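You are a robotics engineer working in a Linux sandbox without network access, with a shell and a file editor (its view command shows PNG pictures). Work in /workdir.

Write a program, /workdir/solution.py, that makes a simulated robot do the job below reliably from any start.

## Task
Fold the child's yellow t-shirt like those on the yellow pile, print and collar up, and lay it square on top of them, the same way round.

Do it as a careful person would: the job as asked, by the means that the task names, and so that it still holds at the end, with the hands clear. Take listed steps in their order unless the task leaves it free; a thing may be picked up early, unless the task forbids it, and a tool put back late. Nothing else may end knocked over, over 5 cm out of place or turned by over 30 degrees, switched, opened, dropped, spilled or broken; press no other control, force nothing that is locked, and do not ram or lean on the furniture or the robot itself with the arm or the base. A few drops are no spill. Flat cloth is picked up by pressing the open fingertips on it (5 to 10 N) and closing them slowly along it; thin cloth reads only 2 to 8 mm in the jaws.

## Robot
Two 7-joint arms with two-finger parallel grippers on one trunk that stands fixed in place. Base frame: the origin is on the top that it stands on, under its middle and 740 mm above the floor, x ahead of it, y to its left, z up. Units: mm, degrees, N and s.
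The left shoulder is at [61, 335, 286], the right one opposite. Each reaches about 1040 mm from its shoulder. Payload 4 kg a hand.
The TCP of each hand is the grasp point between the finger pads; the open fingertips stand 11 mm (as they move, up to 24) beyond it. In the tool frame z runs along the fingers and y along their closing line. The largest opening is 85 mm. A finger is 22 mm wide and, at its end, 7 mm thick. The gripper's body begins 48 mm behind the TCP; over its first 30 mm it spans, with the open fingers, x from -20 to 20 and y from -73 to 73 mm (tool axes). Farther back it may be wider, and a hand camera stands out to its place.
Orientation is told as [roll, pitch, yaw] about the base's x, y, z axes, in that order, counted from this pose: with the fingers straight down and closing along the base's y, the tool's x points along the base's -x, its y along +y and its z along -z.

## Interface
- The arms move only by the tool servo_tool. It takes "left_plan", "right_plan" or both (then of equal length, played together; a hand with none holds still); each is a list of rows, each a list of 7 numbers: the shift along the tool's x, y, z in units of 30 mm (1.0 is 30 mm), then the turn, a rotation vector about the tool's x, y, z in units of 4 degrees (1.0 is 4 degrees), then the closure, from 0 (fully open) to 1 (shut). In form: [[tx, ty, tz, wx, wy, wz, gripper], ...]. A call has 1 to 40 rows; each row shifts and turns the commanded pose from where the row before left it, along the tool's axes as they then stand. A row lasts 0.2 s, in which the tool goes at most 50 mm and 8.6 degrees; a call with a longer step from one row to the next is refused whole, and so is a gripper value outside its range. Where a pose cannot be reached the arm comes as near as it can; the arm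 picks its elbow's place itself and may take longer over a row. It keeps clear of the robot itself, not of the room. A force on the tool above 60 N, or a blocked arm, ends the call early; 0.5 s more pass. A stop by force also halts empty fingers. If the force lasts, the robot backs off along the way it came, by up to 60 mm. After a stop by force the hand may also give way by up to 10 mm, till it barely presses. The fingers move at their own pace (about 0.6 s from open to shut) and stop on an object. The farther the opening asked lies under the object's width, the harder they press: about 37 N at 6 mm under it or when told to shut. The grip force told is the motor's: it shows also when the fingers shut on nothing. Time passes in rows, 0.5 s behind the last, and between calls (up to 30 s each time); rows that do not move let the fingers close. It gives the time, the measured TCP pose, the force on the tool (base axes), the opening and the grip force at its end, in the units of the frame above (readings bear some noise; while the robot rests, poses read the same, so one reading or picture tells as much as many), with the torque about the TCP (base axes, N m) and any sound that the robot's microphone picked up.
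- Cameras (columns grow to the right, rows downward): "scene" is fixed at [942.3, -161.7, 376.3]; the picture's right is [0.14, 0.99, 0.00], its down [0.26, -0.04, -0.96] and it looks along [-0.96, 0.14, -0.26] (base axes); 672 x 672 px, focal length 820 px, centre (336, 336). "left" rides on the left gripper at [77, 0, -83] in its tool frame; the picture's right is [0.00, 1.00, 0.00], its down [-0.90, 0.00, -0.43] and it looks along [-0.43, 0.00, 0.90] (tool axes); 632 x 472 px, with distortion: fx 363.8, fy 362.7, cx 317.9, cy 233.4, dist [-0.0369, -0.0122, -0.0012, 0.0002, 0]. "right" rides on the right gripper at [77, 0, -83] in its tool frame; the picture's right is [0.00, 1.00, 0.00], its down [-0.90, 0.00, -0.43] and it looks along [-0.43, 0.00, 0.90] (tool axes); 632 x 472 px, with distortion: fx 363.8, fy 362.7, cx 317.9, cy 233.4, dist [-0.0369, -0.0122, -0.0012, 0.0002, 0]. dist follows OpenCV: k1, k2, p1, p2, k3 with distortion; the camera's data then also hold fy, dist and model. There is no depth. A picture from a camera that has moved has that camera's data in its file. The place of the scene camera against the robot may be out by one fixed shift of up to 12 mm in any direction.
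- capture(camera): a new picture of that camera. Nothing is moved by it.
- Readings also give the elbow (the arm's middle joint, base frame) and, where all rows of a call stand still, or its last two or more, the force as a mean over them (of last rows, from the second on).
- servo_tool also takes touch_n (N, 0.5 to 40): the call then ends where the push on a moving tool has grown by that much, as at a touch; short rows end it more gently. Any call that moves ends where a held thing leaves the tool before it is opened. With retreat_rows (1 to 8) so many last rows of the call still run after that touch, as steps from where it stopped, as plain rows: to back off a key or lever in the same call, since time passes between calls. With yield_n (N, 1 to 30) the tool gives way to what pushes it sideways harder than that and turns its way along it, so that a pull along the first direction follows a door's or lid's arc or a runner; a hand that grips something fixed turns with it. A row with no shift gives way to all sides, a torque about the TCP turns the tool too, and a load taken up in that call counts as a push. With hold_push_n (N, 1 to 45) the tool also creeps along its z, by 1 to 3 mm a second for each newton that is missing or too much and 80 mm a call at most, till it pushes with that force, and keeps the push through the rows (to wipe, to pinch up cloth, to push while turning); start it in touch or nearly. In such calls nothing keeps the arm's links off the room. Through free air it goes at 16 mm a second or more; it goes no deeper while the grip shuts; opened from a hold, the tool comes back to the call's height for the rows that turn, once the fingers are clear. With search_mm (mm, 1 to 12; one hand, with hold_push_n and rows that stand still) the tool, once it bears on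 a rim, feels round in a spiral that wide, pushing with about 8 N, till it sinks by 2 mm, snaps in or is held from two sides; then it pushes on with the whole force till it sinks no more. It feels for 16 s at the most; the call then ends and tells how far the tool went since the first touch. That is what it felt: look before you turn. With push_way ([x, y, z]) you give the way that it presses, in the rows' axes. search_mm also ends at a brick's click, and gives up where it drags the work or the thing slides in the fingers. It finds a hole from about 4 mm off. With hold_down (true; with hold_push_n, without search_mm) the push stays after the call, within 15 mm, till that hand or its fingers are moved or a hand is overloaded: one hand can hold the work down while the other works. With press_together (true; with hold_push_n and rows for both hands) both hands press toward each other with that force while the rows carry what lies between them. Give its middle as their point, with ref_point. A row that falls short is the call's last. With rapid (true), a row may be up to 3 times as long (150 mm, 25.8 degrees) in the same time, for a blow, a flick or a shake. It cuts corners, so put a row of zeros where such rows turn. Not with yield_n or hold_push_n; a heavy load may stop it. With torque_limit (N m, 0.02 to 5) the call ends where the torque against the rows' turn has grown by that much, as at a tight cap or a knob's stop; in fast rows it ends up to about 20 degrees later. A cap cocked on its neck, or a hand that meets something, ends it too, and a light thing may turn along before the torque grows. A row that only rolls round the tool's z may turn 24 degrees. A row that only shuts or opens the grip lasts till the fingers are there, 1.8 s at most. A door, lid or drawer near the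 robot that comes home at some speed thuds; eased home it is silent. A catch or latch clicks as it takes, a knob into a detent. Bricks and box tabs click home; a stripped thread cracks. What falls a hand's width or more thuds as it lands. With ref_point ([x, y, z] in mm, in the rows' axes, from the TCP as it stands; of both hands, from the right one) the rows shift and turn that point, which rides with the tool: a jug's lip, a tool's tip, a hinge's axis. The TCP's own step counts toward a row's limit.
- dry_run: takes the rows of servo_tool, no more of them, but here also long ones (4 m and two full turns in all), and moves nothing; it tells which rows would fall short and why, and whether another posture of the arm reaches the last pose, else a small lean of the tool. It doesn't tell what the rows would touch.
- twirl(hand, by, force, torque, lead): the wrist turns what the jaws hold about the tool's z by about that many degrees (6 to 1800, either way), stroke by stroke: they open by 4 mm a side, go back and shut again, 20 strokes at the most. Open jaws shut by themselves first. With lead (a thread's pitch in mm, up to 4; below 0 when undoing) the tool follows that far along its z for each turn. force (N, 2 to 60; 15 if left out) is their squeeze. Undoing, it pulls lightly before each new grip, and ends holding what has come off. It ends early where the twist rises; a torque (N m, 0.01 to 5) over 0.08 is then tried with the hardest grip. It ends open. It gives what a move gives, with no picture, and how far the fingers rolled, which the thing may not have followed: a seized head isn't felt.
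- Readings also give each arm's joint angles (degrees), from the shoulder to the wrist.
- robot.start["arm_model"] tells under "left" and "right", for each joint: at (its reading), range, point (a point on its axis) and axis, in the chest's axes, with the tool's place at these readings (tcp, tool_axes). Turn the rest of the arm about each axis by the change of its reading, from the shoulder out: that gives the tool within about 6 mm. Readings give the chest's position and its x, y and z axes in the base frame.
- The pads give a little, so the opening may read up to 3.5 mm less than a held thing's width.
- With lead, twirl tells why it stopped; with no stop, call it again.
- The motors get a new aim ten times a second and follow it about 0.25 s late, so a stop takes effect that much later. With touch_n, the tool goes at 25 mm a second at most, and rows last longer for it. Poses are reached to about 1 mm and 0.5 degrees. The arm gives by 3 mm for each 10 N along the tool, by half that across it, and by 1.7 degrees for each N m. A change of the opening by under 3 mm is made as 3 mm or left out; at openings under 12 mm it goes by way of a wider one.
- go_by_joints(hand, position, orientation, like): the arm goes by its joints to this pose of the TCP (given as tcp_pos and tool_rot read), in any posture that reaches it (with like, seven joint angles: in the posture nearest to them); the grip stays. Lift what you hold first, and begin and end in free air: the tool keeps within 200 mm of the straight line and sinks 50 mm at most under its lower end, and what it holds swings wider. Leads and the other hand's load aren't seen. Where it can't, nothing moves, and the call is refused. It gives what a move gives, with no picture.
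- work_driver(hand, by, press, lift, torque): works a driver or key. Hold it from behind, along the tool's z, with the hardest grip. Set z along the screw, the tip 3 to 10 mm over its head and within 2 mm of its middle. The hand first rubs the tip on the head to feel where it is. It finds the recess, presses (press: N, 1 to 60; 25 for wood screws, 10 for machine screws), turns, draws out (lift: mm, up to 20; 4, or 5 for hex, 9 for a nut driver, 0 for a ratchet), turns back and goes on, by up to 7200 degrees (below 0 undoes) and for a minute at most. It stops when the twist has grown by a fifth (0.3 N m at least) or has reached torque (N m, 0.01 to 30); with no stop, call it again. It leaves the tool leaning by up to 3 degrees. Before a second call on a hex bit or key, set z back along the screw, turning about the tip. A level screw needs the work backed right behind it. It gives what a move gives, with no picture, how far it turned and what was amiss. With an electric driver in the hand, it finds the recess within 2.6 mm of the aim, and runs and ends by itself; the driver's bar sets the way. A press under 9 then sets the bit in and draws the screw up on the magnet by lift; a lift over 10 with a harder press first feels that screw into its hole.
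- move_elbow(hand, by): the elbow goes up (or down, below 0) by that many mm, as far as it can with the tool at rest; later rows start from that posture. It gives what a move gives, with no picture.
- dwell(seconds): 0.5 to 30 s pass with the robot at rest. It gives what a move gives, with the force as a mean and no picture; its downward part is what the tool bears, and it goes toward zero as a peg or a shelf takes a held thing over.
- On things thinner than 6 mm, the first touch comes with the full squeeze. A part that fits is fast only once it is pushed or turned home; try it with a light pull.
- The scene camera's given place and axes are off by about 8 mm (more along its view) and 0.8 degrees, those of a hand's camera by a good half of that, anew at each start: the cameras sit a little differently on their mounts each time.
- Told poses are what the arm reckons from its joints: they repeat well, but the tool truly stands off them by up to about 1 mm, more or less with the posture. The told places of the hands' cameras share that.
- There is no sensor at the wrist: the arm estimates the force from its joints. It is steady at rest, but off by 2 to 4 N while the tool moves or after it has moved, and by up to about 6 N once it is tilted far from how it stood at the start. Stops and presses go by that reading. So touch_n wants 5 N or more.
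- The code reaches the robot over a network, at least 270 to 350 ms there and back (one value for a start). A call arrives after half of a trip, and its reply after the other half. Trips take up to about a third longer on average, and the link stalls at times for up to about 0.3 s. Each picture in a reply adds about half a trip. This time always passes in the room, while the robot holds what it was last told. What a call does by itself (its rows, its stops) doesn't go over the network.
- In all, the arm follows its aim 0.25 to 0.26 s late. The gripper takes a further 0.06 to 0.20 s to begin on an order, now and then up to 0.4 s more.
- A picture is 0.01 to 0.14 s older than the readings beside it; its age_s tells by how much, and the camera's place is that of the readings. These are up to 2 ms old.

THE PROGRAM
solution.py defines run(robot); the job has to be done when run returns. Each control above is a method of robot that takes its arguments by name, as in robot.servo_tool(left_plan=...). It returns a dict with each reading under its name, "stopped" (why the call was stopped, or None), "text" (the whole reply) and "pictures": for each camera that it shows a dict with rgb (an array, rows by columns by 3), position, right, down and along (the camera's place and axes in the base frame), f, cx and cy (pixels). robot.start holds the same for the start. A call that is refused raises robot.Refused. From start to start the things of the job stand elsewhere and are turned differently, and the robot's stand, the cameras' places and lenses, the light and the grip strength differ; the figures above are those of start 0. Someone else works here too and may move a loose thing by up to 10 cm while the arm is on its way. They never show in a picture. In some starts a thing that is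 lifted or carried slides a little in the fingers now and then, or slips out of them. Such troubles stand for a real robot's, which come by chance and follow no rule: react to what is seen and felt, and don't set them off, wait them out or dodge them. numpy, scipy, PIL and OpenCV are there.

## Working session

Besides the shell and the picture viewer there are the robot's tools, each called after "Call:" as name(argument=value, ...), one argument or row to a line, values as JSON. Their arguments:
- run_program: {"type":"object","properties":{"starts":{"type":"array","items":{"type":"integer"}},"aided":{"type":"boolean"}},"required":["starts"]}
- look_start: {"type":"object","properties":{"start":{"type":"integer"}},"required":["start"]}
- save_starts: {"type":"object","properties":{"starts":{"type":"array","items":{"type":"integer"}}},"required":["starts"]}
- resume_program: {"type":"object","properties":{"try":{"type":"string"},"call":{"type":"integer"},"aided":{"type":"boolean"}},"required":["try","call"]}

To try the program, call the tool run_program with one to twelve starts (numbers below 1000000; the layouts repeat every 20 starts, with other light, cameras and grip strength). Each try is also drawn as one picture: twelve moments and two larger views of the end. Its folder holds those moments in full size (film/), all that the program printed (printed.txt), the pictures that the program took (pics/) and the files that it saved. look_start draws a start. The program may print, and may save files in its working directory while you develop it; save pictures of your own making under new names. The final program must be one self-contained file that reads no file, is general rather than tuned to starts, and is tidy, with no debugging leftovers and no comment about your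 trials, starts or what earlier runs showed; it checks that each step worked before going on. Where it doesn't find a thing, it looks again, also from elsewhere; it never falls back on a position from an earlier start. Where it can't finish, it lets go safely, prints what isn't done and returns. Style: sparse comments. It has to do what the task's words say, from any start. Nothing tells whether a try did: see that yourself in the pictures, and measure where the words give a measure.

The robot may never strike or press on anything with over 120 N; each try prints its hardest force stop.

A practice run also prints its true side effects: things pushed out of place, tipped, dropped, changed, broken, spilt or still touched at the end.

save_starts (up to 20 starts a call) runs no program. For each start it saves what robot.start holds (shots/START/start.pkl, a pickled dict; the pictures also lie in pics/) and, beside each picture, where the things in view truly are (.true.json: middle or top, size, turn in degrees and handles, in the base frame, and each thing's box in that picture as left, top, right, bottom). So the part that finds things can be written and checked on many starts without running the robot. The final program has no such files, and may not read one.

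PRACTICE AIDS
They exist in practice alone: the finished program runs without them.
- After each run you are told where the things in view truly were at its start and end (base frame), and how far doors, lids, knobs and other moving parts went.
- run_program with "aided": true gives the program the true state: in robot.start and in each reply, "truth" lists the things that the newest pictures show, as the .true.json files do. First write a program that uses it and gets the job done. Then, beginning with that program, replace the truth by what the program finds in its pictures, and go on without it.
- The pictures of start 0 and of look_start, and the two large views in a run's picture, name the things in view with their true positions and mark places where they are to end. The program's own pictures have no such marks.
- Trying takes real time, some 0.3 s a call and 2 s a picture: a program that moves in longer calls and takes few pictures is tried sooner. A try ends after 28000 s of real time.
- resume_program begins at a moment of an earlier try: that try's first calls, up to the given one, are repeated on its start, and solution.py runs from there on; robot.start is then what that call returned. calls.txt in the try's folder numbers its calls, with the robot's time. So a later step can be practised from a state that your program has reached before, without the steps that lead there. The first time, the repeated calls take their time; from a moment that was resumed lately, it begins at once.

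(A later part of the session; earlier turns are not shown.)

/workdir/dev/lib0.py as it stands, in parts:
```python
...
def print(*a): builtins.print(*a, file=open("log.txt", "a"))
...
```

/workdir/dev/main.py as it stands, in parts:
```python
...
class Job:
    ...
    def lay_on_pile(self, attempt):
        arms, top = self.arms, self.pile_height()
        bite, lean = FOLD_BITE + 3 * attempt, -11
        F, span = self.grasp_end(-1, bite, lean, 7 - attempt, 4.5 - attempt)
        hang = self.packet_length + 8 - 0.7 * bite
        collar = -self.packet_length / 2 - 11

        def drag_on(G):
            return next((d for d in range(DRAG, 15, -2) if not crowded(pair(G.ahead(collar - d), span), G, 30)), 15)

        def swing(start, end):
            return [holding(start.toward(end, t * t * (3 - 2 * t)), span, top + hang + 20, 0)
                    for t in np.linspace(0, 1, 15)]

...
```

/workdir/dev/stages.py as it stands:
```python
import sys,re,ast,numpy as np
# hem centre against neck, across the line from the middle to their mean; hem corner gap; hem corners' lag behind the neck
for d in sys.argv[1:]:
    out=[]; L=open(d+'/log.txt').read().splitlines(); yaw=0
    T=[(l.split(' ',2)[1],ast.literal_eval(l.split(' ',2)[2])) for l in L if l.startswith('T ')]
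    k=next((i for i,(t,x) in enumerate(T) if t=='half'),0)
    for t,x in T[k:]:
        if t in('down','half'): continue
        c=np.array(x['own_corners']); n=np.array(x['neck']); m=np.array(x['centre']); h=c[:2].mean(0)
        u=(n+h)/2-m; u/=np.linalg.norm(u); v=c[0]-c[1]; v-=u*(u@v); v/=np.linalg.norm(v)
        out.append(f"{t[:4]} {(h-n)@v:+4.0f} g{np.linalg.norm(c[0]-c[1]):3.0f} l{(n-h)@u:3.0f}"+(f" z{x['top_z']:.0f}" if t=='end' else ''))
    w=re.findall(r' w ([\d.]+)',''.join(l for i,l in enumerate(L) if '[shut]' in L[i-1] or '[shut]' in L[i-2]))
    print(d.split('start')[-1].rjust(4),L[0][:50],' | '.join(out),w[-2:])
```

Call:
run_program(
  starts=[4013,4017,4011,4002,4001,4003,4005,4010,4007,4018,4006,4000],
  aided=true,
)

```text
start 4013: the program ran to its end; ended at 205 s after 83 calls; force stops 0; side effects: none; picture: runs/026_start4013/film.png
truly, at the start (base frame, mm): yellow t-shirt middle [305.0, 10.0, 2.0], its own corners (two of the hem, then the upper outer ends) [[510.0, 161.0, 2.0], [510.0, -141.0, 3.0], [204.0, -220.0, 3.0], [204.0, 240.0, 3.0]], the middle of its top edge [125.0, 10.0, 2.0], 100% lying open; folded yellow t-shirt middle [395.0, 359.0, 30.0], turned 73.0 degrees; folded yellow t-shirt middle [399.0, 352.0, 10.0], turned 71.0 degrees
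truly, at the end (base frame, mm): yellow t-shirt middle [398.0, 359.0, 54.0], its own corners (two of the hem, then the upper outer ends) [[308.0, 348.0, 47.0], [340.0, 408.0, 61.0], [342.0, 353.0, 57.0], [371.0, 402.0, 67.0]], the middle of its top edge [303.0, 394.0, 40.0], 30% lying open; indigo packet middle [315.0, -510.0, 11.0], turned 98.0 degrees; brown mailer right inner wall middle [388.0, -623.0, 2.0], turned to 0.0 degrees (shut 90.0, open 0.0); brown mailer right wall top middle [388.0, -658.0, 2.0], turned to 0.0 degrees (shut 90.0, open 0.0); brown mailer right outer wall middle [388.0, -694.0, 2.0], turned to -0.0 degrees (shut 90.0, open 0.0); brown mailer right front ear middle [476.0, -705.0, 2.0], turned to -0.0 degrees (shut 90.0, open 0.0); brown mailer right back ear middle [300.0, -705.0, 2.0], turned to 0.0 degrees (shut 90.0, open 0.0)
truly, parts that move: brown mailer right inner wall turns from 90 (shut) to 0 (open) degrees: 0 at the start, 0 to 0 on the way, 0 at the end; brown mailer right wall top turns from 90 (shut) to 0 (open) degrees: 0 at the start, 0 to 0 on the way, 0 at the end; brown mailer right outer wall turns from 90 (shut) to 0 (open) degrees: -0 at the start, -0 to -0 on the way, -0 at the end; brown mailer right back ear turns from 90 (shut) to 0 (open) degrees: 0 at the start, 0 to 0 on the way, 0 at the end; brown mailer right front ear turns from 90 (shut) to 0 (open) degrees: -0 at the start, -0 to -0 on the way, -0 at the end
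The shirt lies folded on the pile.

start 4017: the program ran to its end; ended at 210 s after 83 calls; force stops 0; side effects: none; picture: runs/026_start4017/film.png
truly, at the start (base frame, mm): yellow t-shirt middle [255.0, 10.0, 2.0], its own corners (two of the hem, then the upper outer ends) [[460.0, 161.0, 2.0], [460.0, -141.0, 3.0], [154.0, -220.0, 3.0], [154.0, 240.0, 3.0]], the middle of its top edge [75.0, 10.0, 2.0], 100% lying open; folded yellow t-shirt middle [364.0, 332.0, 30.0], turned 86.0 degrees; folded yellow t-shirt middle [369.0, 326.0, 10.0], turned 83.0 degrees
truly, at the end (base frame, mm): yellow t-shirt middle [371.0, 332.0, 52.0], its own corners (two of the hem, then the upper outer ends) [[287.0, 317.0, 49.0], [299.0, 378.0, 49.0], [322.0, 294.0, 57.0], [335.0, 380.0, 56.0]], the middle of its top edge [267.0, 337.0, 42.0], 29% lying open; folded yellow t-shirt middle [364.0, 332.0, 30.0], turned 86.0 degrees; folded yellow t-shirt middle [369.0, 326.0, 10.0], turned 83.0 degrees; indigo packet middle [265.0, -510.0, 11.0], turned 98.0 degrees; brown mailer right inner wall middle [338.0, -623.0, 2.0], turned to 0.0 degrees (shut 90.0, open 0.0); brown mailer right wall top middle [338.0, -658.0, 2.0], turned to 0.0 degrees (shut 90.0, open 0.0); brown mailer right front ear middle [426.0, -705.0, 2.0], turned to -0.0 degrees (shut 90.0, open 0.0); brown mailer right outer wall middle [338.0, -694.0, 2.0], turned to -0.0 degrees (shut 90.0, open 0.0)
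truly, parts that move: brown mailer right inner wall turns from 90 (shut) to 0 (open) degrees: 0 at the start, 0 to 0 on the way, 0 at the end; brown mailer right wall top turns from 90 (shut) to 0 (open) degrees: 0 at the start, 0 to 0 on the way, 0 at the end; brown mailer right front ear turns from 90 (shut) to 0 (open) degrees: -0 at the start, -0 to -0 on the way, -0 at the end; brown mailer right outer wall turns from 90 (shut) to 0 (open) degrees: -0 at the start, -0 to -0 on the way, -0 at the end
The shirt lies folded on the pile.

start 4011: the program ran to its end; ended at 230 s after 85 calls; force stops 0; side effects: none; picture: runs/026_start4011/film.png
truly, at the start (base frame, mm): yellow t-shirt middle [255.0, 110.0, 2.0], its own corners (two of the hem, then the upper outer ends) [[460.0, 261.0, 2.0], [460.0, -41.0, 3.0], [154.0, -120.0, 3.0], [154.0, 340.0, 3.0]], the middle of its top edge [75.0, 110.0, 2.0], 100% lying open; folded yellow t-shirt middle [351.0, 400.0, 30.0], turned 93.0 degrees; folded yellow t-shirt middle [357.0, 394.0, 10.0], turned 90.0 degrees
truly, at the end (base frame, mm): yellow t-shirt middle [356.0, 401.0, 53.0], its own corners (two of the hem, then the upper outer ends) [[281.0, 360.0, 45.0], [290.0, 423.0, 47.0], [299.0, 372.0, 56.0], [297.0, 440.0, 55.0]], the middle of its top edge [248.0, 401.0, 40.0], 30% lying open; folded yellow t-shirt middle [351.0, 400.0, 30.0], turned 93.0 degrees; indigo packet middle [265.0, -410.0, 11.0], turned 98.0 degrees; brown mailer right inner wall middle [338.0, -523.0, 2.0], turned to 0.0 degrees (shut 90.0, open 0.0); brown mailer right wall top middle [338.0, -558.0, 2.0], turned to 0.0 degrees (shut 90.0, open 0.0); brown mailer right front ear middle [426.0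, -605.0, 2.0], turned to -0.0 degrees (shut 90.0, open 0.0); brown mailer right outer wall middle [338.0, -594.0, 2.0], turned to -0.0 degrees (shut 90.0, open 0.0); brown mailer right back ear middle [250.0, -605.0, 2.0], turned to 0.0 degrees (shut 90.0, open 0.0); brown mailer front wall middle [427.0, -720.0, 2.0], turned to 0.0 degrees (shut 90.0, open 0.0); brown mailer right lid wing middle [161.0, -614.0, 2.0], turned to 0.0 degrees (shut 90.0, open 0.0); brown mailer middle [338.0, -720.0, 2.0], turned 90.0 degrees
truly, parts that move: brown mailer right lid wing turns from 90 (shut) to 0 (open) degrees: 0 at the start, 0 to 0 on the way, 0 at the end; brown mailer right inner wall turns from 90 (shut) to 0 (open) degrees: 0 at the start, 0 to 0 on the way, 0 at the end; brown mailer right wall top turns from 90 (shut) to 0 (open) degrees: 0 at the start, 0 to 0 on the way, 0 at the end; brown mailer right front ear turns from 90 (shut) to 0 (open) degrees: -0 at the start, -0 to -0 on the way, -0 at the end; brown mailer right outer wall turns from 90 (shut) to 0 (open) degrees: -0 at the start, -0 to -0 on the way, -0 at the end; brown mailer right back ear turns from 90 (shut) to 0 (open) degrees: 0 at the start, 0 to 0 on the way, 0 at the end; brown mailer front wall turns from 90 (shut) to 0 (open) degrees: 0 at the start, 0 to 0 on the way, 0 at the end
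The shirt lies folded on the pile.

start 4002: the program ran to its end; ended at 204 s after 83 calls; force stops 0; side effects: none; picture: runs/026_start4002/film.png
truly, at the start (base frame, mm): yellow t-shirt middle [255.0, 10.0, 2.0], its own corners (two of the hem, then the upper outer ends) [[460.0, 161.0, 2.0], [460.0, -141.0, 3.0], [154.0, -220.0, 3.0], [154.0, 240.0, 3.0]], the middle of its top edge [75.0, 10.0, 2.0], 100% lying open; folded yellow t-shirt middle [357.0, 339.0, 30.0], turned 88.0 degrees; folded yellow t-shirt middle [363.0, 333.0, 10.0], turned 85.0 degrees
truly, at the end (base frame, mm): yellow t-shirt middle [362.0, 341.0, 52.0], its own corners (two of the hem, then the upper outer ends) [[272.0, 295.0, 46.0], [285.0, 383.0, 49.0], [312.0, 321.0, 61.0], [318.0, 376.0, 49.0]], the middle of its top edge [262.0, 349.0, 42.0], 30% lying open; folded yellow t-shirt middle [357.0, 339.0, 30.0], turned 88.0 degrees; folded yellow t-shirt middle [363.0, 333.0, 10.0], turned 85.0 degrees; indigo packet middle [265.0, -510.0, 11.0], turned 98.0 degrees; brown mailer right inner wall middle [338.0, -623.0, 2.0], turned to 0.0 degrees (shut 90.0, open 0.0); brown mailer right wall top middle [338.0, -658.0, 2.0], turned to 0.0 degrees (shut 90.0, open 0.0); brown mailer right front ear middle [426.0, -705.0, 2.0], turned to -0.0 degrees (shut 90.0, open 0.0); brown mailer right outer wall middle [338.0, -694.0, 2.0], turned to -0.0 degrees (shut 90.0, open 0.0)
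truly, parts that move: brown mailer right inner wall turns from 90 (shut) to 0 (open) degrees: 0 at the start, 0 to 0 on the way, 0 at the end; brown mailer right wall top turns from 90 (shut) to 0 (open) degrees: 0 at the start, 0 to 0 on the way, 0 at the end; brown mailer right front ear turns from 90 (shut) to 0 (open) degrees: -0 at the start, -0 to -0 on the way, -0 at the end; brown mailer right outer wall turns from 90 (shut) to 0 (open) degrees: -0 at the start, -0 to -0 on the way, -0 at the end
The shirt lies folded on the pile.

start 4001: the program ran to its end; ended at 210 s after 86 calls; force stops 0; side effects: none; picture: runs/026_start4001/film.png
truly, at the start (base frame, mm): yellow t-shirt middle [315.0, -4.0, 2.0], its own corners (two of the hem, then the upper outer ends) [[518.0, 150.0, 2.0], [523.0, -151.0, 3.0], [218.0, -236.0, 3.0], [210.0, 224.0, 3.0]], the middle of its top edge [135.0, -7.0, 2.0], 100% lying open; folded yellow t-shirt middle [305.0, 425.0, 30.0], turned 76.0 degrees; folded yellow t-shirt middle [310.0, 418.0, 10.0], turned 73.0 degrees
truly, at the end (base frame, mm): yellow t-shirt middle [314.0, 425.0, 52.0], its own corners (two of the hem, then the upper outer ends) [[221.0, 411.0, 49.0], [248.0, 484.0, 48.0], [258.0, 405.0, 54.0], [280.0, 473.0, 50.0]], the middle of its top edge [214.0, 447.0, 43.0], 29% lying open; folded yellow t-shirt middle [306.0, 425.0, 30.0], turned 76.0 degrees; folded yellow t-shirt middle [310.0, 418.0, 10.0], turned 73.0 degrees; indigo packet middle [315.0, -460.0, 11.0], turned 98.0 degrees; brown mailer right inner wall middle [388.0, -573.0, 2.0], turned to 0.0 degrees (shut 90.0, open 0.0); brown mailer right wall top middle [388.0, -608.0, 2.0], turned to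 0.0 degrees (shut 90.0, open 0.0); brown mailer right outer wall middle [388.0, -644.0, 2.0], turned to -0.0 degrees (shut 90.0, open 0.0); brown mailer right front ear middle [476.0, -655.0, 2.0], turned to -0.0 degrees (shut 90.0, open 0.0); brown mailer right back ear middle [300.0, -655.0, 2.0], turned to 0.0 degrees (shut 90.0, open 0.0)
truly, parts that move: brown mailer right inner wall turns from 90 (shut) to 0 (open) degrees: 0 at the start, 0 to 0 on the way, 0 at the end; brown mailer right wall top turns from 90 (shut) to 0 (open) degrees: 0 at the start, 0 to 0 on the way, 0 at the end; brown mailer right outer wall turns from 90 (shut) to 0 (open) degrees: -0 at the start, -0 to -0 on the way, -0 at the end; brown mailer right front ear turns from 90 (shut) to 0 (open) degrees: -0 at the start, -0 to -0 on the way, -0 at the end; brown mailer right back ear turns from 90 (shut) to 0 (open) degrees: 0 at the start, 0 to 0 on the way, 0 at the end
The shirt lies folded on the pile.

start 4003: the program ran to its end; ended at 208 s after 83 calls; force stops 0; side effects: none; picture: runs/026_start4003/film.png
truly, at the start (base frame, mm): yellow t-shirt middle [255.0, 10.0, 2.0], its own corners (two of the hem, then the upper outer ends) [[460.0, 161.0, 2.0], [460.0, -141.0, 3.0], [154.0, -220.0, 3.0], [154.0, 240.0, 3.0]], the middle of its top edge [75.0, 10.0, 2.0], 100% lying open; folded yellow t-shirt middle [282.0, 363.0, 30.0], turned 103.0 degrees; folded yellow t-shirt middle [289.0, 359.0, 10.0], turned 100.0 degrees
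truly, at the end (base frame, mm): yellow t-shirt middle [287.0, 364.0, 53.0], its own corners (two of the hem, then the upper outer ends) [[213.0, 318.0, 46.0], [204.0, 388.0, 45.0], [260.0, 307.0, 56.0], [233.0, 399.0, 59.0]], the middle of its top edge [184.0, 335.0, 41.0], 29% lying open; folded yellow t-shirt middle [282.0, 363.0, 30.0], turned 103.0 degrees; folded yellow t-shirt middle [289.0, 359.0, 10.0], turned 100.0 degrees; indigo packet middle [265.0, -510.0, 11.0], turned 98.0 degrees; brown mailer right inner wall middle [338.0, -623.0, 2.0], turned to 0.0 degrees (shut 90.0, open 0.0); brown mailer right wall top middle [338.0, -658.0, 2.0], turned to 0.0 degrees (shut 90.0, open 0.0); brown mailer right front ear middle [426.0, -705.0, 2.0], turned to -0.0 degrees (shut 90.0, open 0.0); brown mailer right outer wall middle [338.0, -694.0, 2.0], turned to -0.0 degrees (shut 90.0, open 0.0)
truly, parts that move: brown mailer right inner wall turns from 90 (shut) to 0 (open) degrees: 0 at the start, 0 to 0 on the way, 0 at the end; brown mailer right wall top turns from 90 (shut) to 0 (open) degrees: 0 at the start, 0 to 0 on the way, 0 at the end; brown mailer right front ear turns from 90 (shut) to 0 (open) degrees: -0 at the start, -0 to -0 on the way, -0 at the end; brown mailer right outer wall turns from 90 (shut) to 0 (open) degrees: -0 at the start, -0 to -0 on the way, -0 at the end
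The shirt lies folded on the pile.

start 4005: the program ran to its end; ended at 204 s after 83 calls; force stops 0; side effects: none; picture: runs/026_start4005/film.png
truly, at the start (base frame, mm): yellow t-shirt middle [255.0, 10.0, 2.0], its own corners (two of the hem, then the upper outer ends) [[460.0, 161.0, 2.0], [460.0, -141.0, 3.0], [154.0, -220.0, 3.0], [154.0, 240.0, 3.0]], the middle of its top edge [75.0, 10.0, 2.0], 100% lying open; folded yellow t-shirt middle [283.0, 353.0, 30.0], turned 100.0 degrees; folded yellow t-shirt middle [290.0, 349.0, 10.0], turned 97.0 degrees
truly, at the end (base frame, mm): yellow t-shirt middle [288.0, 357.0, 54.0], its own corners (two of the hem, then the upper outer ends) [[204.0, 293.0, 46.0], [217.0, 378.0, 53.0], [253.0, 324.0, 57.0], [241.0, 389.0, 59.0]], the middle of its top edge [183.0, 352.0, 41.0], 30% lying open; folded yellow t-shirt middle [283.0, 353.0, 30.0], turned 100.0 degrees; folded yellow t-shirt middle [290.0, 349.0, 10.0], turned 97.0 degrees; indigo packet middle [265.0, -510.0, 11.0], turned 98.0 degrees; brown mailer right inner wall middle [338.0, -623.0, 2.0], turned to 0.0 degrees (shut 90.0, open 0.0); brown mailer right wall top middle [338.0, -658.0, 2.0], turned to 0.0 degrees (shut 90.0, open 0.0); brown mailer right front ear middle [426.0, -705.0, 2.0], turned to -0.0 degrees (shut 90.0, open 0.0); brown mailer right outer wall middle [338.0, -694.0, 2.0], turned to -0.0 degrees (shut 90.0, open 0.0)
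truly, parts that move: brown mailer right inner wall turns from 90 (shut) to 0 (open) degrees: 0 at the start, 0 to 0 on the way, 0 at the end; brown mailer right wall top turns from 90 (shut) to 0 (open) degrees: 0 at the start, 0 to 0 on the way, 0 at the end; brown mailer right front ear turns from 90 (shut) to 0 (open) degrees: -0 at the start, -0 to -0 on the way, -0 at the end; brown mailer right outer wall turns from 90 (shut) to 0 (open) degrees: -0 at the start, -0 to -0 on the way, -0 at the end
The shirt lies folded on the pile.

start 4010: the program ran to its end; ended at 213 s after 86 calls; force stops 0; side effects: none; picture: runs/026_start4010/film.png
truly, at the start (base frame, mm): yellow t-shirt middle [255.0, 60.0, 2.0], its own corners (two of the hem, then the upper outer ends) [[460.0, 211.0, 2.0], [460.0, -91.0, 3.0], [154.0, -170.0, 3.0], [154.0, 290.0, 3.0]], the middle of its top edge [75.0, 60.0, 2.0], 100% lying open; folded yellow t-shirt middle [304.0, 421.0, 30.0], turned 74.0 degrees; folded yellow t-shirt middle [308.0, 414.0, 10.0], turned 71.0 degrees
truly, at the end (base frame, mm): yellow t-shirt middle [312.0, 421.0, 53.0], its own corners (two of the hem, then the upper outer ends) [[221.0, 423.0, 46.0], [253.0, 477.0, 49.0], [256.0, 410.0, 57.0], [288.0, 469.0, 61.0]], the middle of its top edge [215.0, 450.0, 42.0], 29% lying open; folded yellow t-shirt middle [304.0, 421.0, 30.0], turned 74.0 degrees; folded yellow t-shirt middle [308.0, 414.0, 10.0], turned 71.0 degrees; indigo packet middle [265.0, -460.0, 11.0], turned 98.0 degrees; brown mailer right inner wall middle [338.0, -573.0, 2.0], turned to 0.0 degrees (shut 90.0, open 0.0); brown mailer right wall top middle [338.0, -608.0, 2.0], turned to 0.0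 degrees (shut 90.0, open 0.0); brown mailer right front ear middle [426.0, -655.0, 2.0], turned to -0.0 degrees (shut 90.0, open 0.0); brown mailer right outer wall middle [338.0, -644.0, 2.0], turned to -0.0 degrees (shut 90.0, open 0.0); brown mailer right back ear middle [250.0, -655.0, 2.0], turned to 0.0 degrees (shut 90.0, open 0.0)
truly, parts that move: brown mailer right inner wall turns from 90 (shut) to 0 (open) degrees: 0 at the start, 0 to 0 on the way, 0 at the end; brown mailer right wall top turns from 90 (shut) to 0 (open) degrees: 0 at the start, 0 to 0 on the way, 0 at the end; brown mailer right front ear turns from 90 (shut) to 0 (open) degrees: -0 at the start, -0 to -0 on the way, -0 at the end; brown mailer right outer wall turns from 90 (shut) to 0 (open) degrees: -0 at the start, -0 to -0 on the way, -0 at the end; brown mailer right back ear turns from 90 (shut) to 0 (open) degrees: 0 at the start, 0 to 0 on the way, 0 at the end
The shirt lies folded on the pile.

start 4007: the program ran to its end; ended at 231 s after 94 calls; force stops 0; side effects: none; picture: runs/026_start4007/film.png
truly, at the start (base frame, mm): yellow t-shirt middle [340.0, 2.0, 2.0], its own corners (two of the hem, then the upper outer ends) [[546.0, 151.0, 2.0], [544.0, -150.0, 3.0], [237.0, -227.0, 3.0], [241.0, 233.0, 3.0]], the middle of its top edge [160.0, 4.0, 2.0], 100% lying open; folded yellow t-shirt middle [416.0, 368.0, 30.0], turned 99.0 degrees; folded yellow t-shirt middle [423.0, 364.0, 10.0], turned 97.0 degrees
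truly, at the end (base frame, mm): yellow t-shirt middle [430.0, 372.0, 53.0], its own corners (two of the hem, then the upper outer ends) [[346.0, 334.0, 47.0], [355.0, 399.0, 49.0], [388.0, 326.0, 55.0], [380.0, 409.0, 57.0]], the middle of its top edge [330.0, 357.0, 42.0], 29% lying open; indigo packet middle [315.0, -460.0, 11.0], turned 98.0 degrees; brown mailer right inner wall middle [388.0, -573.0, 2.0], turned to 0.0 degrees (shut 90.0, open 0.0); brown mailer right wall top middle [388.0, -608.0, 2.0], turned to 0.0 degrees (shut 90.0, open 0.0); brown mailer right outer wall middle [388.0, -644.0, 2.0], turned to -0.0 degrees (shut 90.0, open 0.0); brown mailer right front ear middle [476.0, -655.0, 2.0], turned to -0.0 degrees (shut 90.0, open 0.0); brown mailer right back ear middle [300.0, -655.0, 2.0], turned to 0.0 degrees (shut 90.0, open 0.0)
truly, parts that move: brown mailer right inner wall turns from 90 (shut) to 0 (open) degrees: 0 at the start, 0 to 0 on the way, 0 at the end; brown mailer right wall top turns from 90 (shut) to 0 (open) degrees: 0 at the start, 0 to 0 on the way, 0 at the end; brown mailer right outer wall turns from 90 (shut) to 0 (open) degrees: -0 at the start, -0 to -0 on the way, -0 at the end; brown mailer right front ear turns from 90 (shut) to 0 (open) degrees: -0 at the start, -0 to -0 on the way, -0 at the end; brown mailer right back ear turns from 90 (shut) to 0 (open) degrees: 0 at the start, 0 to 0 on the way, 0 at the end
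The shirt lies folded on the pile.

start 4018: the program ran to its end; ended at 212 s after 85 calls; force stops 0; side effects: none; picture: runs/026_start4018/film.png
truly, at the start (base frame, mm): yellow t-shirt middle [305.0, -90.0, 2.0], its own corners (two of the hem, then the upper outer ends) [[510.0, 61.0, 2.0], [510.0, -241.0, 3.0], [204.0, -320.0, 3.0], [204.0, 140.0, 3.0]], the middle of its top edge [125.0, -90.0, 2.0], 100% lying open; folded yellow t-shirt middle [417.0, 229.0, 30.0], turned 97.0 degrees; folded yellow t-shirt middle [423.0, 225.0, 10.0], turned 94.0 degrees; indigo packet middle [315.0, -610.0, 11.0], turned 98.0 degrees; brown mailer right inner wall middle [388.0, -723.0, 2.0], turned to 0.0 degrees (shut 90.0, open 0.0)
truly, at the end (base frame, mm): yellow t-shirt middle [422.0, 233.0, 53.0], its own corners (two of the hem, then the upper outer ends) [[345.0, 187.0, 45.0], [347.0, 254.0, 46.0], [377.0, 185.0, 58.0], [378.0, 275.0, 60.0]], the middle of its top edge [319.0, 223.0, 42.0], 28% lying open; folded yellow t-shirt middle [417.0, 230.0, 30.0], turned 97.0 degrees; folded yellow t-shirt middle [423.0, 225.0, 10.0], turned 94.0 degrees; indigo packet middle [315.0, -610.0, 11.0], turned 98.0 degrees; brown mailer right inner wall middle [388.0, -723.0, 2.0], turned to 0.0 degrees (shut 90.0, open 0.0)
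truly, parts that move: brown mailer right inner wall turns from 90 (shut) to 0 (open) degrees: 0 at the start, 0 to 0 on the way, 0 at the end
The shirt lies folded on the pile.

start 4006: the program ran to its end; ended at 209 s after 85 calls; force stops 0; side effects: none; picture: runs/026_start4006/film.png
truly, at the start (base frame, mm): yellow t-shirt middle [319.0, -50.0, 2.0], its own corners (two of the hem, then the upper outer ends) [[534.0, 87.0, 2.0], [513.0, -214.0, 3.0], [203.0, -272.0, 3.0], [234.0, 187.0, 3.0]], the middle of its top edge [140.0, -37.0, 2.0], 100% lying open; folded yellow t-shirt middle [394.0, 356.0, 30.0], turned 68.0 degrees; folded yellow t-shirt middle [398.0, 349.0, 10.0], turned 66.0 degrees
truly, at the end (base frame, mm): yellow t-shirt middle [399.0, 354.0, 52.0], its own corners (two of the hem, then the upper outer ends) [[308.0, 346.0, 47.0], [359.0, 441.0, 49.0], [339.0, 337.0, 55.0], [367.0, 399.0, 46.0]], the middle of its top edge [303.0, 391.0, 42.0], 30% lying open; indigo packet middle [315.0, -510.0, 11.0], turned 98.0 degrees; brown mailer right inner wall middle [388.0, -623.0, 2.0], turned to 0.0 degrees (shut 90.0, open 0.0); brown mailer right wall top middle [388.0, -658.0, 2.0], turned to 0.0 degrees (shut 90.0, open 0.0); brown mailer right outer wall middle [388.0, -694.0, 2.0], turned to -0.0 degrees (shut 90.0, open 0.0); brown mailer right front ear middle [476.0, -705.0, 2.0], turned to -0.0 degrees (shut 90.0, open 0.0); brown mailer right back ear middle [300.0, -705.0, 2.0], turned to 0.0 degrees (shut 90.0, open 0.0)
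truly, parts that move: brown mailer right inner wall turns from 90 (shut) to 0 (open) degrees: 0 at the start, 0 to 0 on the way, 0 at the end; brown mailer right wall top turns from 90 (shut) to 0 (open) degrees: 0 at the start, 0 to 0 on the way, 0 at the end; brown mailer right outer wall turns from 90 (shut) to 0 (open) degrees: -0 at the start, -0 to -0 on the way, -0 at the end; brown mailer right front ear turns from 90 (shut) to 0 (open) degrees: -0 at the start, -0 to -0 on the way, -0 at the end; brown mailer right back ear turns from 90 (shut) to 0 (open) degrees: 0 at the start, 0 to 0 on the way, 0 at the end
The shirt lies folded on the pile.

start 4000: the program ran to its end; ended at 206 s after 83 calls; force stops 0; side effects: none; picture: runs/026_start4000/film.png
truly, at the start (base frame, mm): yellow t-shirt middle [255.0, -40.0, 2.0], its own corners (two of the hem, then the upper outer ends) [[460.0, 111.0, 2.0], [460.0, -191.0, 3.0], [154.0, -270.0, 3.0], [154.0, 190.0, 3.0]], the middle of its top edge [75.0, -40.0, 2.0], 100% lying open; folded yellow t-shirt middle [367.0, 256.0, 30.0], turned 89.0 degrees; folded yellow t-shirt middle [372.0, 250.0, 10.0], turned 86.0 degrees
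truly, at the end (base frame, mm): yellow t-shirt middle [375.0, 258.0, 52.0], its own corners (two of the hem, then the upper outer ends) [[295.0, 236.0, 50.0], [302.0, 311.0, 45.0], [327.0, 215.0, 61.0], [340.0, 297.0, 53.0]], the middle of its top edge [267.0, 262.0, 41.0], 30% lying open; folded yellow t-shirt middle [367.0, 256.0, 30.0], turned 89.0 degrees; folded yellow t-shirt middle [373.0, 250.0, 10.0], turned 86.0 degrees; indigo packet middle [265.0, -560.0, 11.0], turned 98.0 degrees; brown mailer right inner wall middle [338.0, -673.0, 2.0], turned to 0.0 degrees (shut 90.0, open 0.0); brown mailer right wall top middle [338.0, -708.0, 2.0], turned to 0.0 degrees (shut 90.0, open 0.0)
truly, parts that move: brown mailer right inner wall turns from 90 (shut) to 0 (open) degrees: 0 at the start, 0 to 0 on the way, 0 at the end; brown mailer right wall top turns from 90 (shut) to 0 (open) degrees: 0 at the start, 0 to 0 on the way, 0 at the end
The shirt lies folded on the pile.
```

```bash
cd /workdir && python dev/edges2.py runs/026_* ; python dev/ends.py v/a.jpg 4 1.3 runs/026_*; for d in runs/026_*; do python dev/stages.py $d | python -c "
import sys
l=sys.stdin.read().strip(); h=l.split(' seen')[0][:8]; p=l.split(' | ')
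print(h,' | '.join(p[-6:]),end=' ')"; grep TOUCH $d/log.txt | tail -1 | cut -c1-10 | tr '\n' ' '; grep '^P ' $d/log.txt | sed -n '1p;$p' | grep -o "centre': [^]]*" | cut -c10-25 | tr '\n' ' '; echo; done
```

```text
  4000  collar   7.2 fold   4.8 left   4.2 right  -3.2 | length +12.0 width  +1.0 | out of own side:  5.0  3.0
  4001  collar   2.1 fold   4.9 left   5.3 right   2.7 | length  +7.0 width  +8.0 | out of own side:  5.0  8.0
  4002  collar   2.4 fold   0.6 left  10.0 right  -2.0 | length  +3.0 width  +8.0 | out of own side:  8.0  3.0
  4003  collar   9.3 fold   0.7 left  -4.2 right  -1.8 | length +10.0 width  -6.0 | out of own side:  2.0  4.0
  4005  collar  13.7 fold   1.3 left   9.8 right  -3.8 | length +15.0 width  +6.0 | out of own side:  9.0  1.0
  4006  collar   7.9 fold   1.1 left   7.2 right   7.8 | length  +9.0 width +15.0 | out of own side:  4.0  8.0
  4007  collar  -6.4 fold   5.9 left   4.2 right  -6.2 | length  -0.5 width  -2.0 | out of own side:  7.0  2.0
  4010  collar   0.9 fold   0.1 left   1.5 right  -7.5 | length  +1.0 width  -6.0 | out of own side:  5.0  2.0
  4011  collar  12.8 fold   3.2 left  10.3 right  -3.3 | length +16.0 width  +7.0 | out of own side: 11.0  4.0
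  4013  collar   6.6 fold   0.4 left   2.6 right  -0.6 | length  +7.0 width  +2.0 | out of own side:  6.0  3.0
  4017  collar   1.1 fold   3.9 left   1.5 right  -3.5 | length  +5.0 width  -2.0 | out of own side:  6.0  1.0
  4018  collar   9.6 fold   2.4 left   6.5 right  -6.5 | length +12.0 width  +0.0 | out of own side:  5.0  2.0
mean [ 5.6  2.4  4.9 -2.3  8.   2.6  6.1  3.4]
min  [-6.4  0.1 -4.2 -7.5 -0.5 -6.   2.   1. ]
max  [13.7  5.9 10.3  7.8 16.  15.  11.   8. ]
4000 {} seen  -14 g 40 l 11 | seen  -13 g 40 l 11 | shut  -12 g 40 l 11 | carr  -10 g 65 l 26 | carr  -14 g 75 l 29 | end  -14 g 75 l 31 z70 ['6.3', '6.3'] TOUCH 38.3 [367.0, 256.0, 3 [367.0, 256.0, 3 
4001 {} seen   -6 g 31 l  7 | seen   -4 g 30 l  7 | shut   -5 g 32 l  8 | carr   -1 g 70 l 15 | carr   -6 g 78 l 20 | end   -5 g 78 l 20 z69 ['6.8', '7.2'] TOUCH 39.0 [305.0, 425.0, 3 [306.0, 425.0, 3 
4002 {} seen   -6 g 33 l  9 | seen   -4 g 34 l 10 | shut   -4 g 34 l 10 | carr   +8 g 75 l 20 | carr   +7 g 89 l 19 | end   +9 g 89 l 17 z70 ['8.1', '8.1'] TOUCH 33.7 [357.0, 339.0, 3 [357.0, 339.0, 3 
4003 {} seen  -21 g 43 l 13 | seen  -21 g 44 l 13 | shut  -21 g 45 l 13 | carr   -9 g 64 l 23 | carr  -12 g 71 l 28 | end  -12 g 71 l 28 z71 ['8.1', '7.6'] TOUCH 37.3 [282.0, 363.0, 3 [282.0, 363.0, 3 
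4005 {} seen  -18 g 58 l  7 | seen  -17 g 56 l  9 | shut  -16 g 58 l  9 | carr  +17 g 82 l 19 | carr  +18 g 87 l 26 | end  +20 g 86 l 26 z74 ['8.0', '7.2'] TOUCH 39.8 [283.0, 353.0, 3 [283.0, 353.0, 3 
4006 {} seen  -11 g 81 l 15 | seen  -11 g 80 l 16 | shut  -10 g 81 l 16 | carr  -16 g 98 l 27 | carr  -17 g108 l 27 | end  -15 g108 l 27 z71 ['8.1', '7.1'] TOUCH 31.4 [394.0, 356.0, 3 [394.0, 356.0, 3 
4007 {} seen  -22 g 53 l 14 | seen  -20 g 51 l 14 | shut  -21 g 53 l 14 | carr  -12 g 68 l 19 | carr   -7 g 66 l 22 | end   -7 g 66 l 22 z71 ['6.8', '6.8'] TOUCH 35.9 [416.0, 368.0, 3 [417.0, 368.0, 3 
4010 {} seen  -29 g 50 l 10 | seen  -28 g 48 l  9 | shut  -29 g 50 l 10 | carr   -8 g 62 l 16 | carr   -8 g 63 l 21 | end   -7 g 63 l 21 z72 ['7.6', '8.4'] TOUCH 39.5 [304.0, 421.0, 3 [304.0, 421.0, 3 
4011 {} seen  -24 g 60 l 17 | seen  -22 g 63 l 17 | shut  -22 g 64 l 17 | carr   +5 g 70 l 34 | carr  +11 g 65 l 37 | end  +11 g 64 l 37 z72 ['6.8', '6.4'] TOUCH 37.7 [351.0, 400.0, 3 [351.0, 400.0, 3 
4013 {} seen   -4 g 31 l 14 | seen   -3 g 30 l 15 | shut   -3 g 31 l 16 | carr   +9 g 67 l 26 | carr   +5 g 70 l 25 | end   +6 g 69 l 26 z76 ['7.9', '8.5'] TOUCH 37.0 [395.0, 359.0, 3 [396.0, 359.0, 3 
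4017 {} seen  -13 g 25 l 15 | seen  -12 g 25 l 14 | shut  -11 g 28 l 14 | carr  -16 g 55 l 29 | carr  -18 g 62 l 31 | end  -13 g 62 l 25 z68 ['6.8', '8.0'] TOUCH 32.5 [364.0, 332.0, 3 [364.0, 332.0, 3 
4018 {} seen   -2 g 19 l 11 | seen   -1 g 18 l 12 | shut   -2 g 20 l 12 | carr   +8 g 61 l 23 | carr   +5 g 67 l 27 | end   +6 g 67 l 27 z73 ['8.9', '8.2'] TOUCH 39.0 [417.0, 229.0, 3 [417.0, 230.0, 3 
```

View /workdir/v/a.jpg

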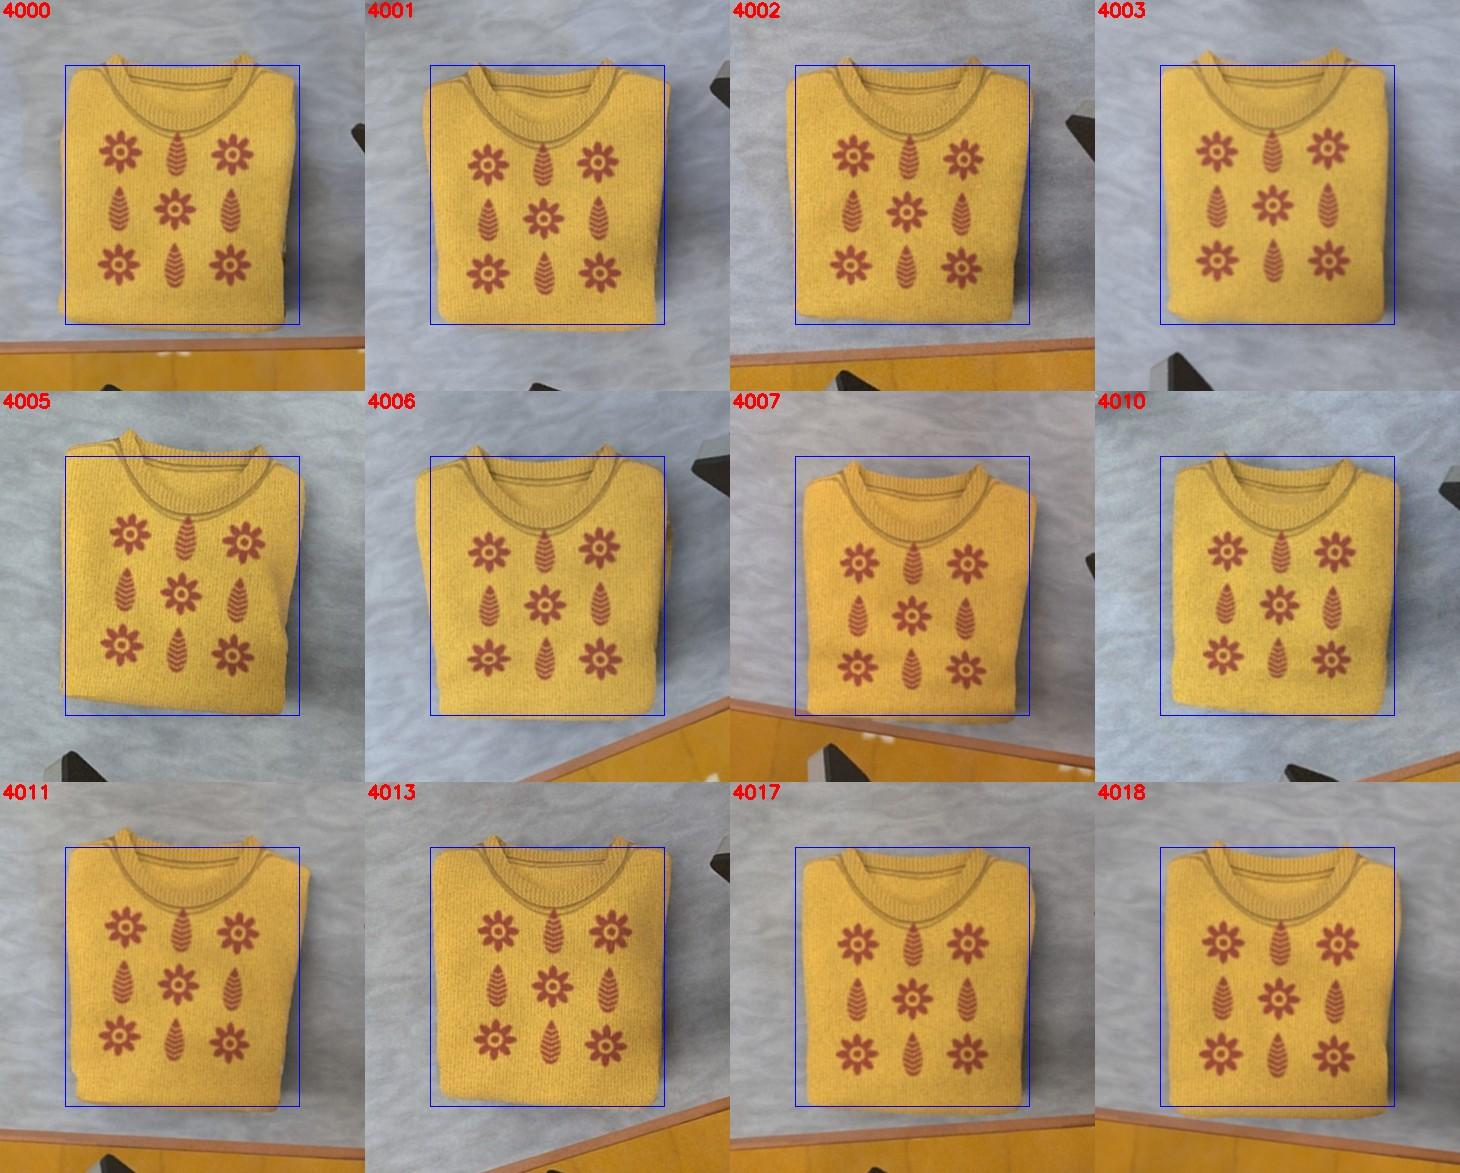

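```bash
cd /workdir && sed -i 's|collar = -self.packet_length / 2 - 11|collar = -self.packet_length / 2 - 10|' dev/main.py && cp dev/main.py dev/main_v7.py && cp dev/main.py solution.py && python -c "import solution" && awk 'length>120' solution.py; python -m pyflakes solution.py 2>&1 | head -3
```

```text
python3.13: No module named pyflakes
```

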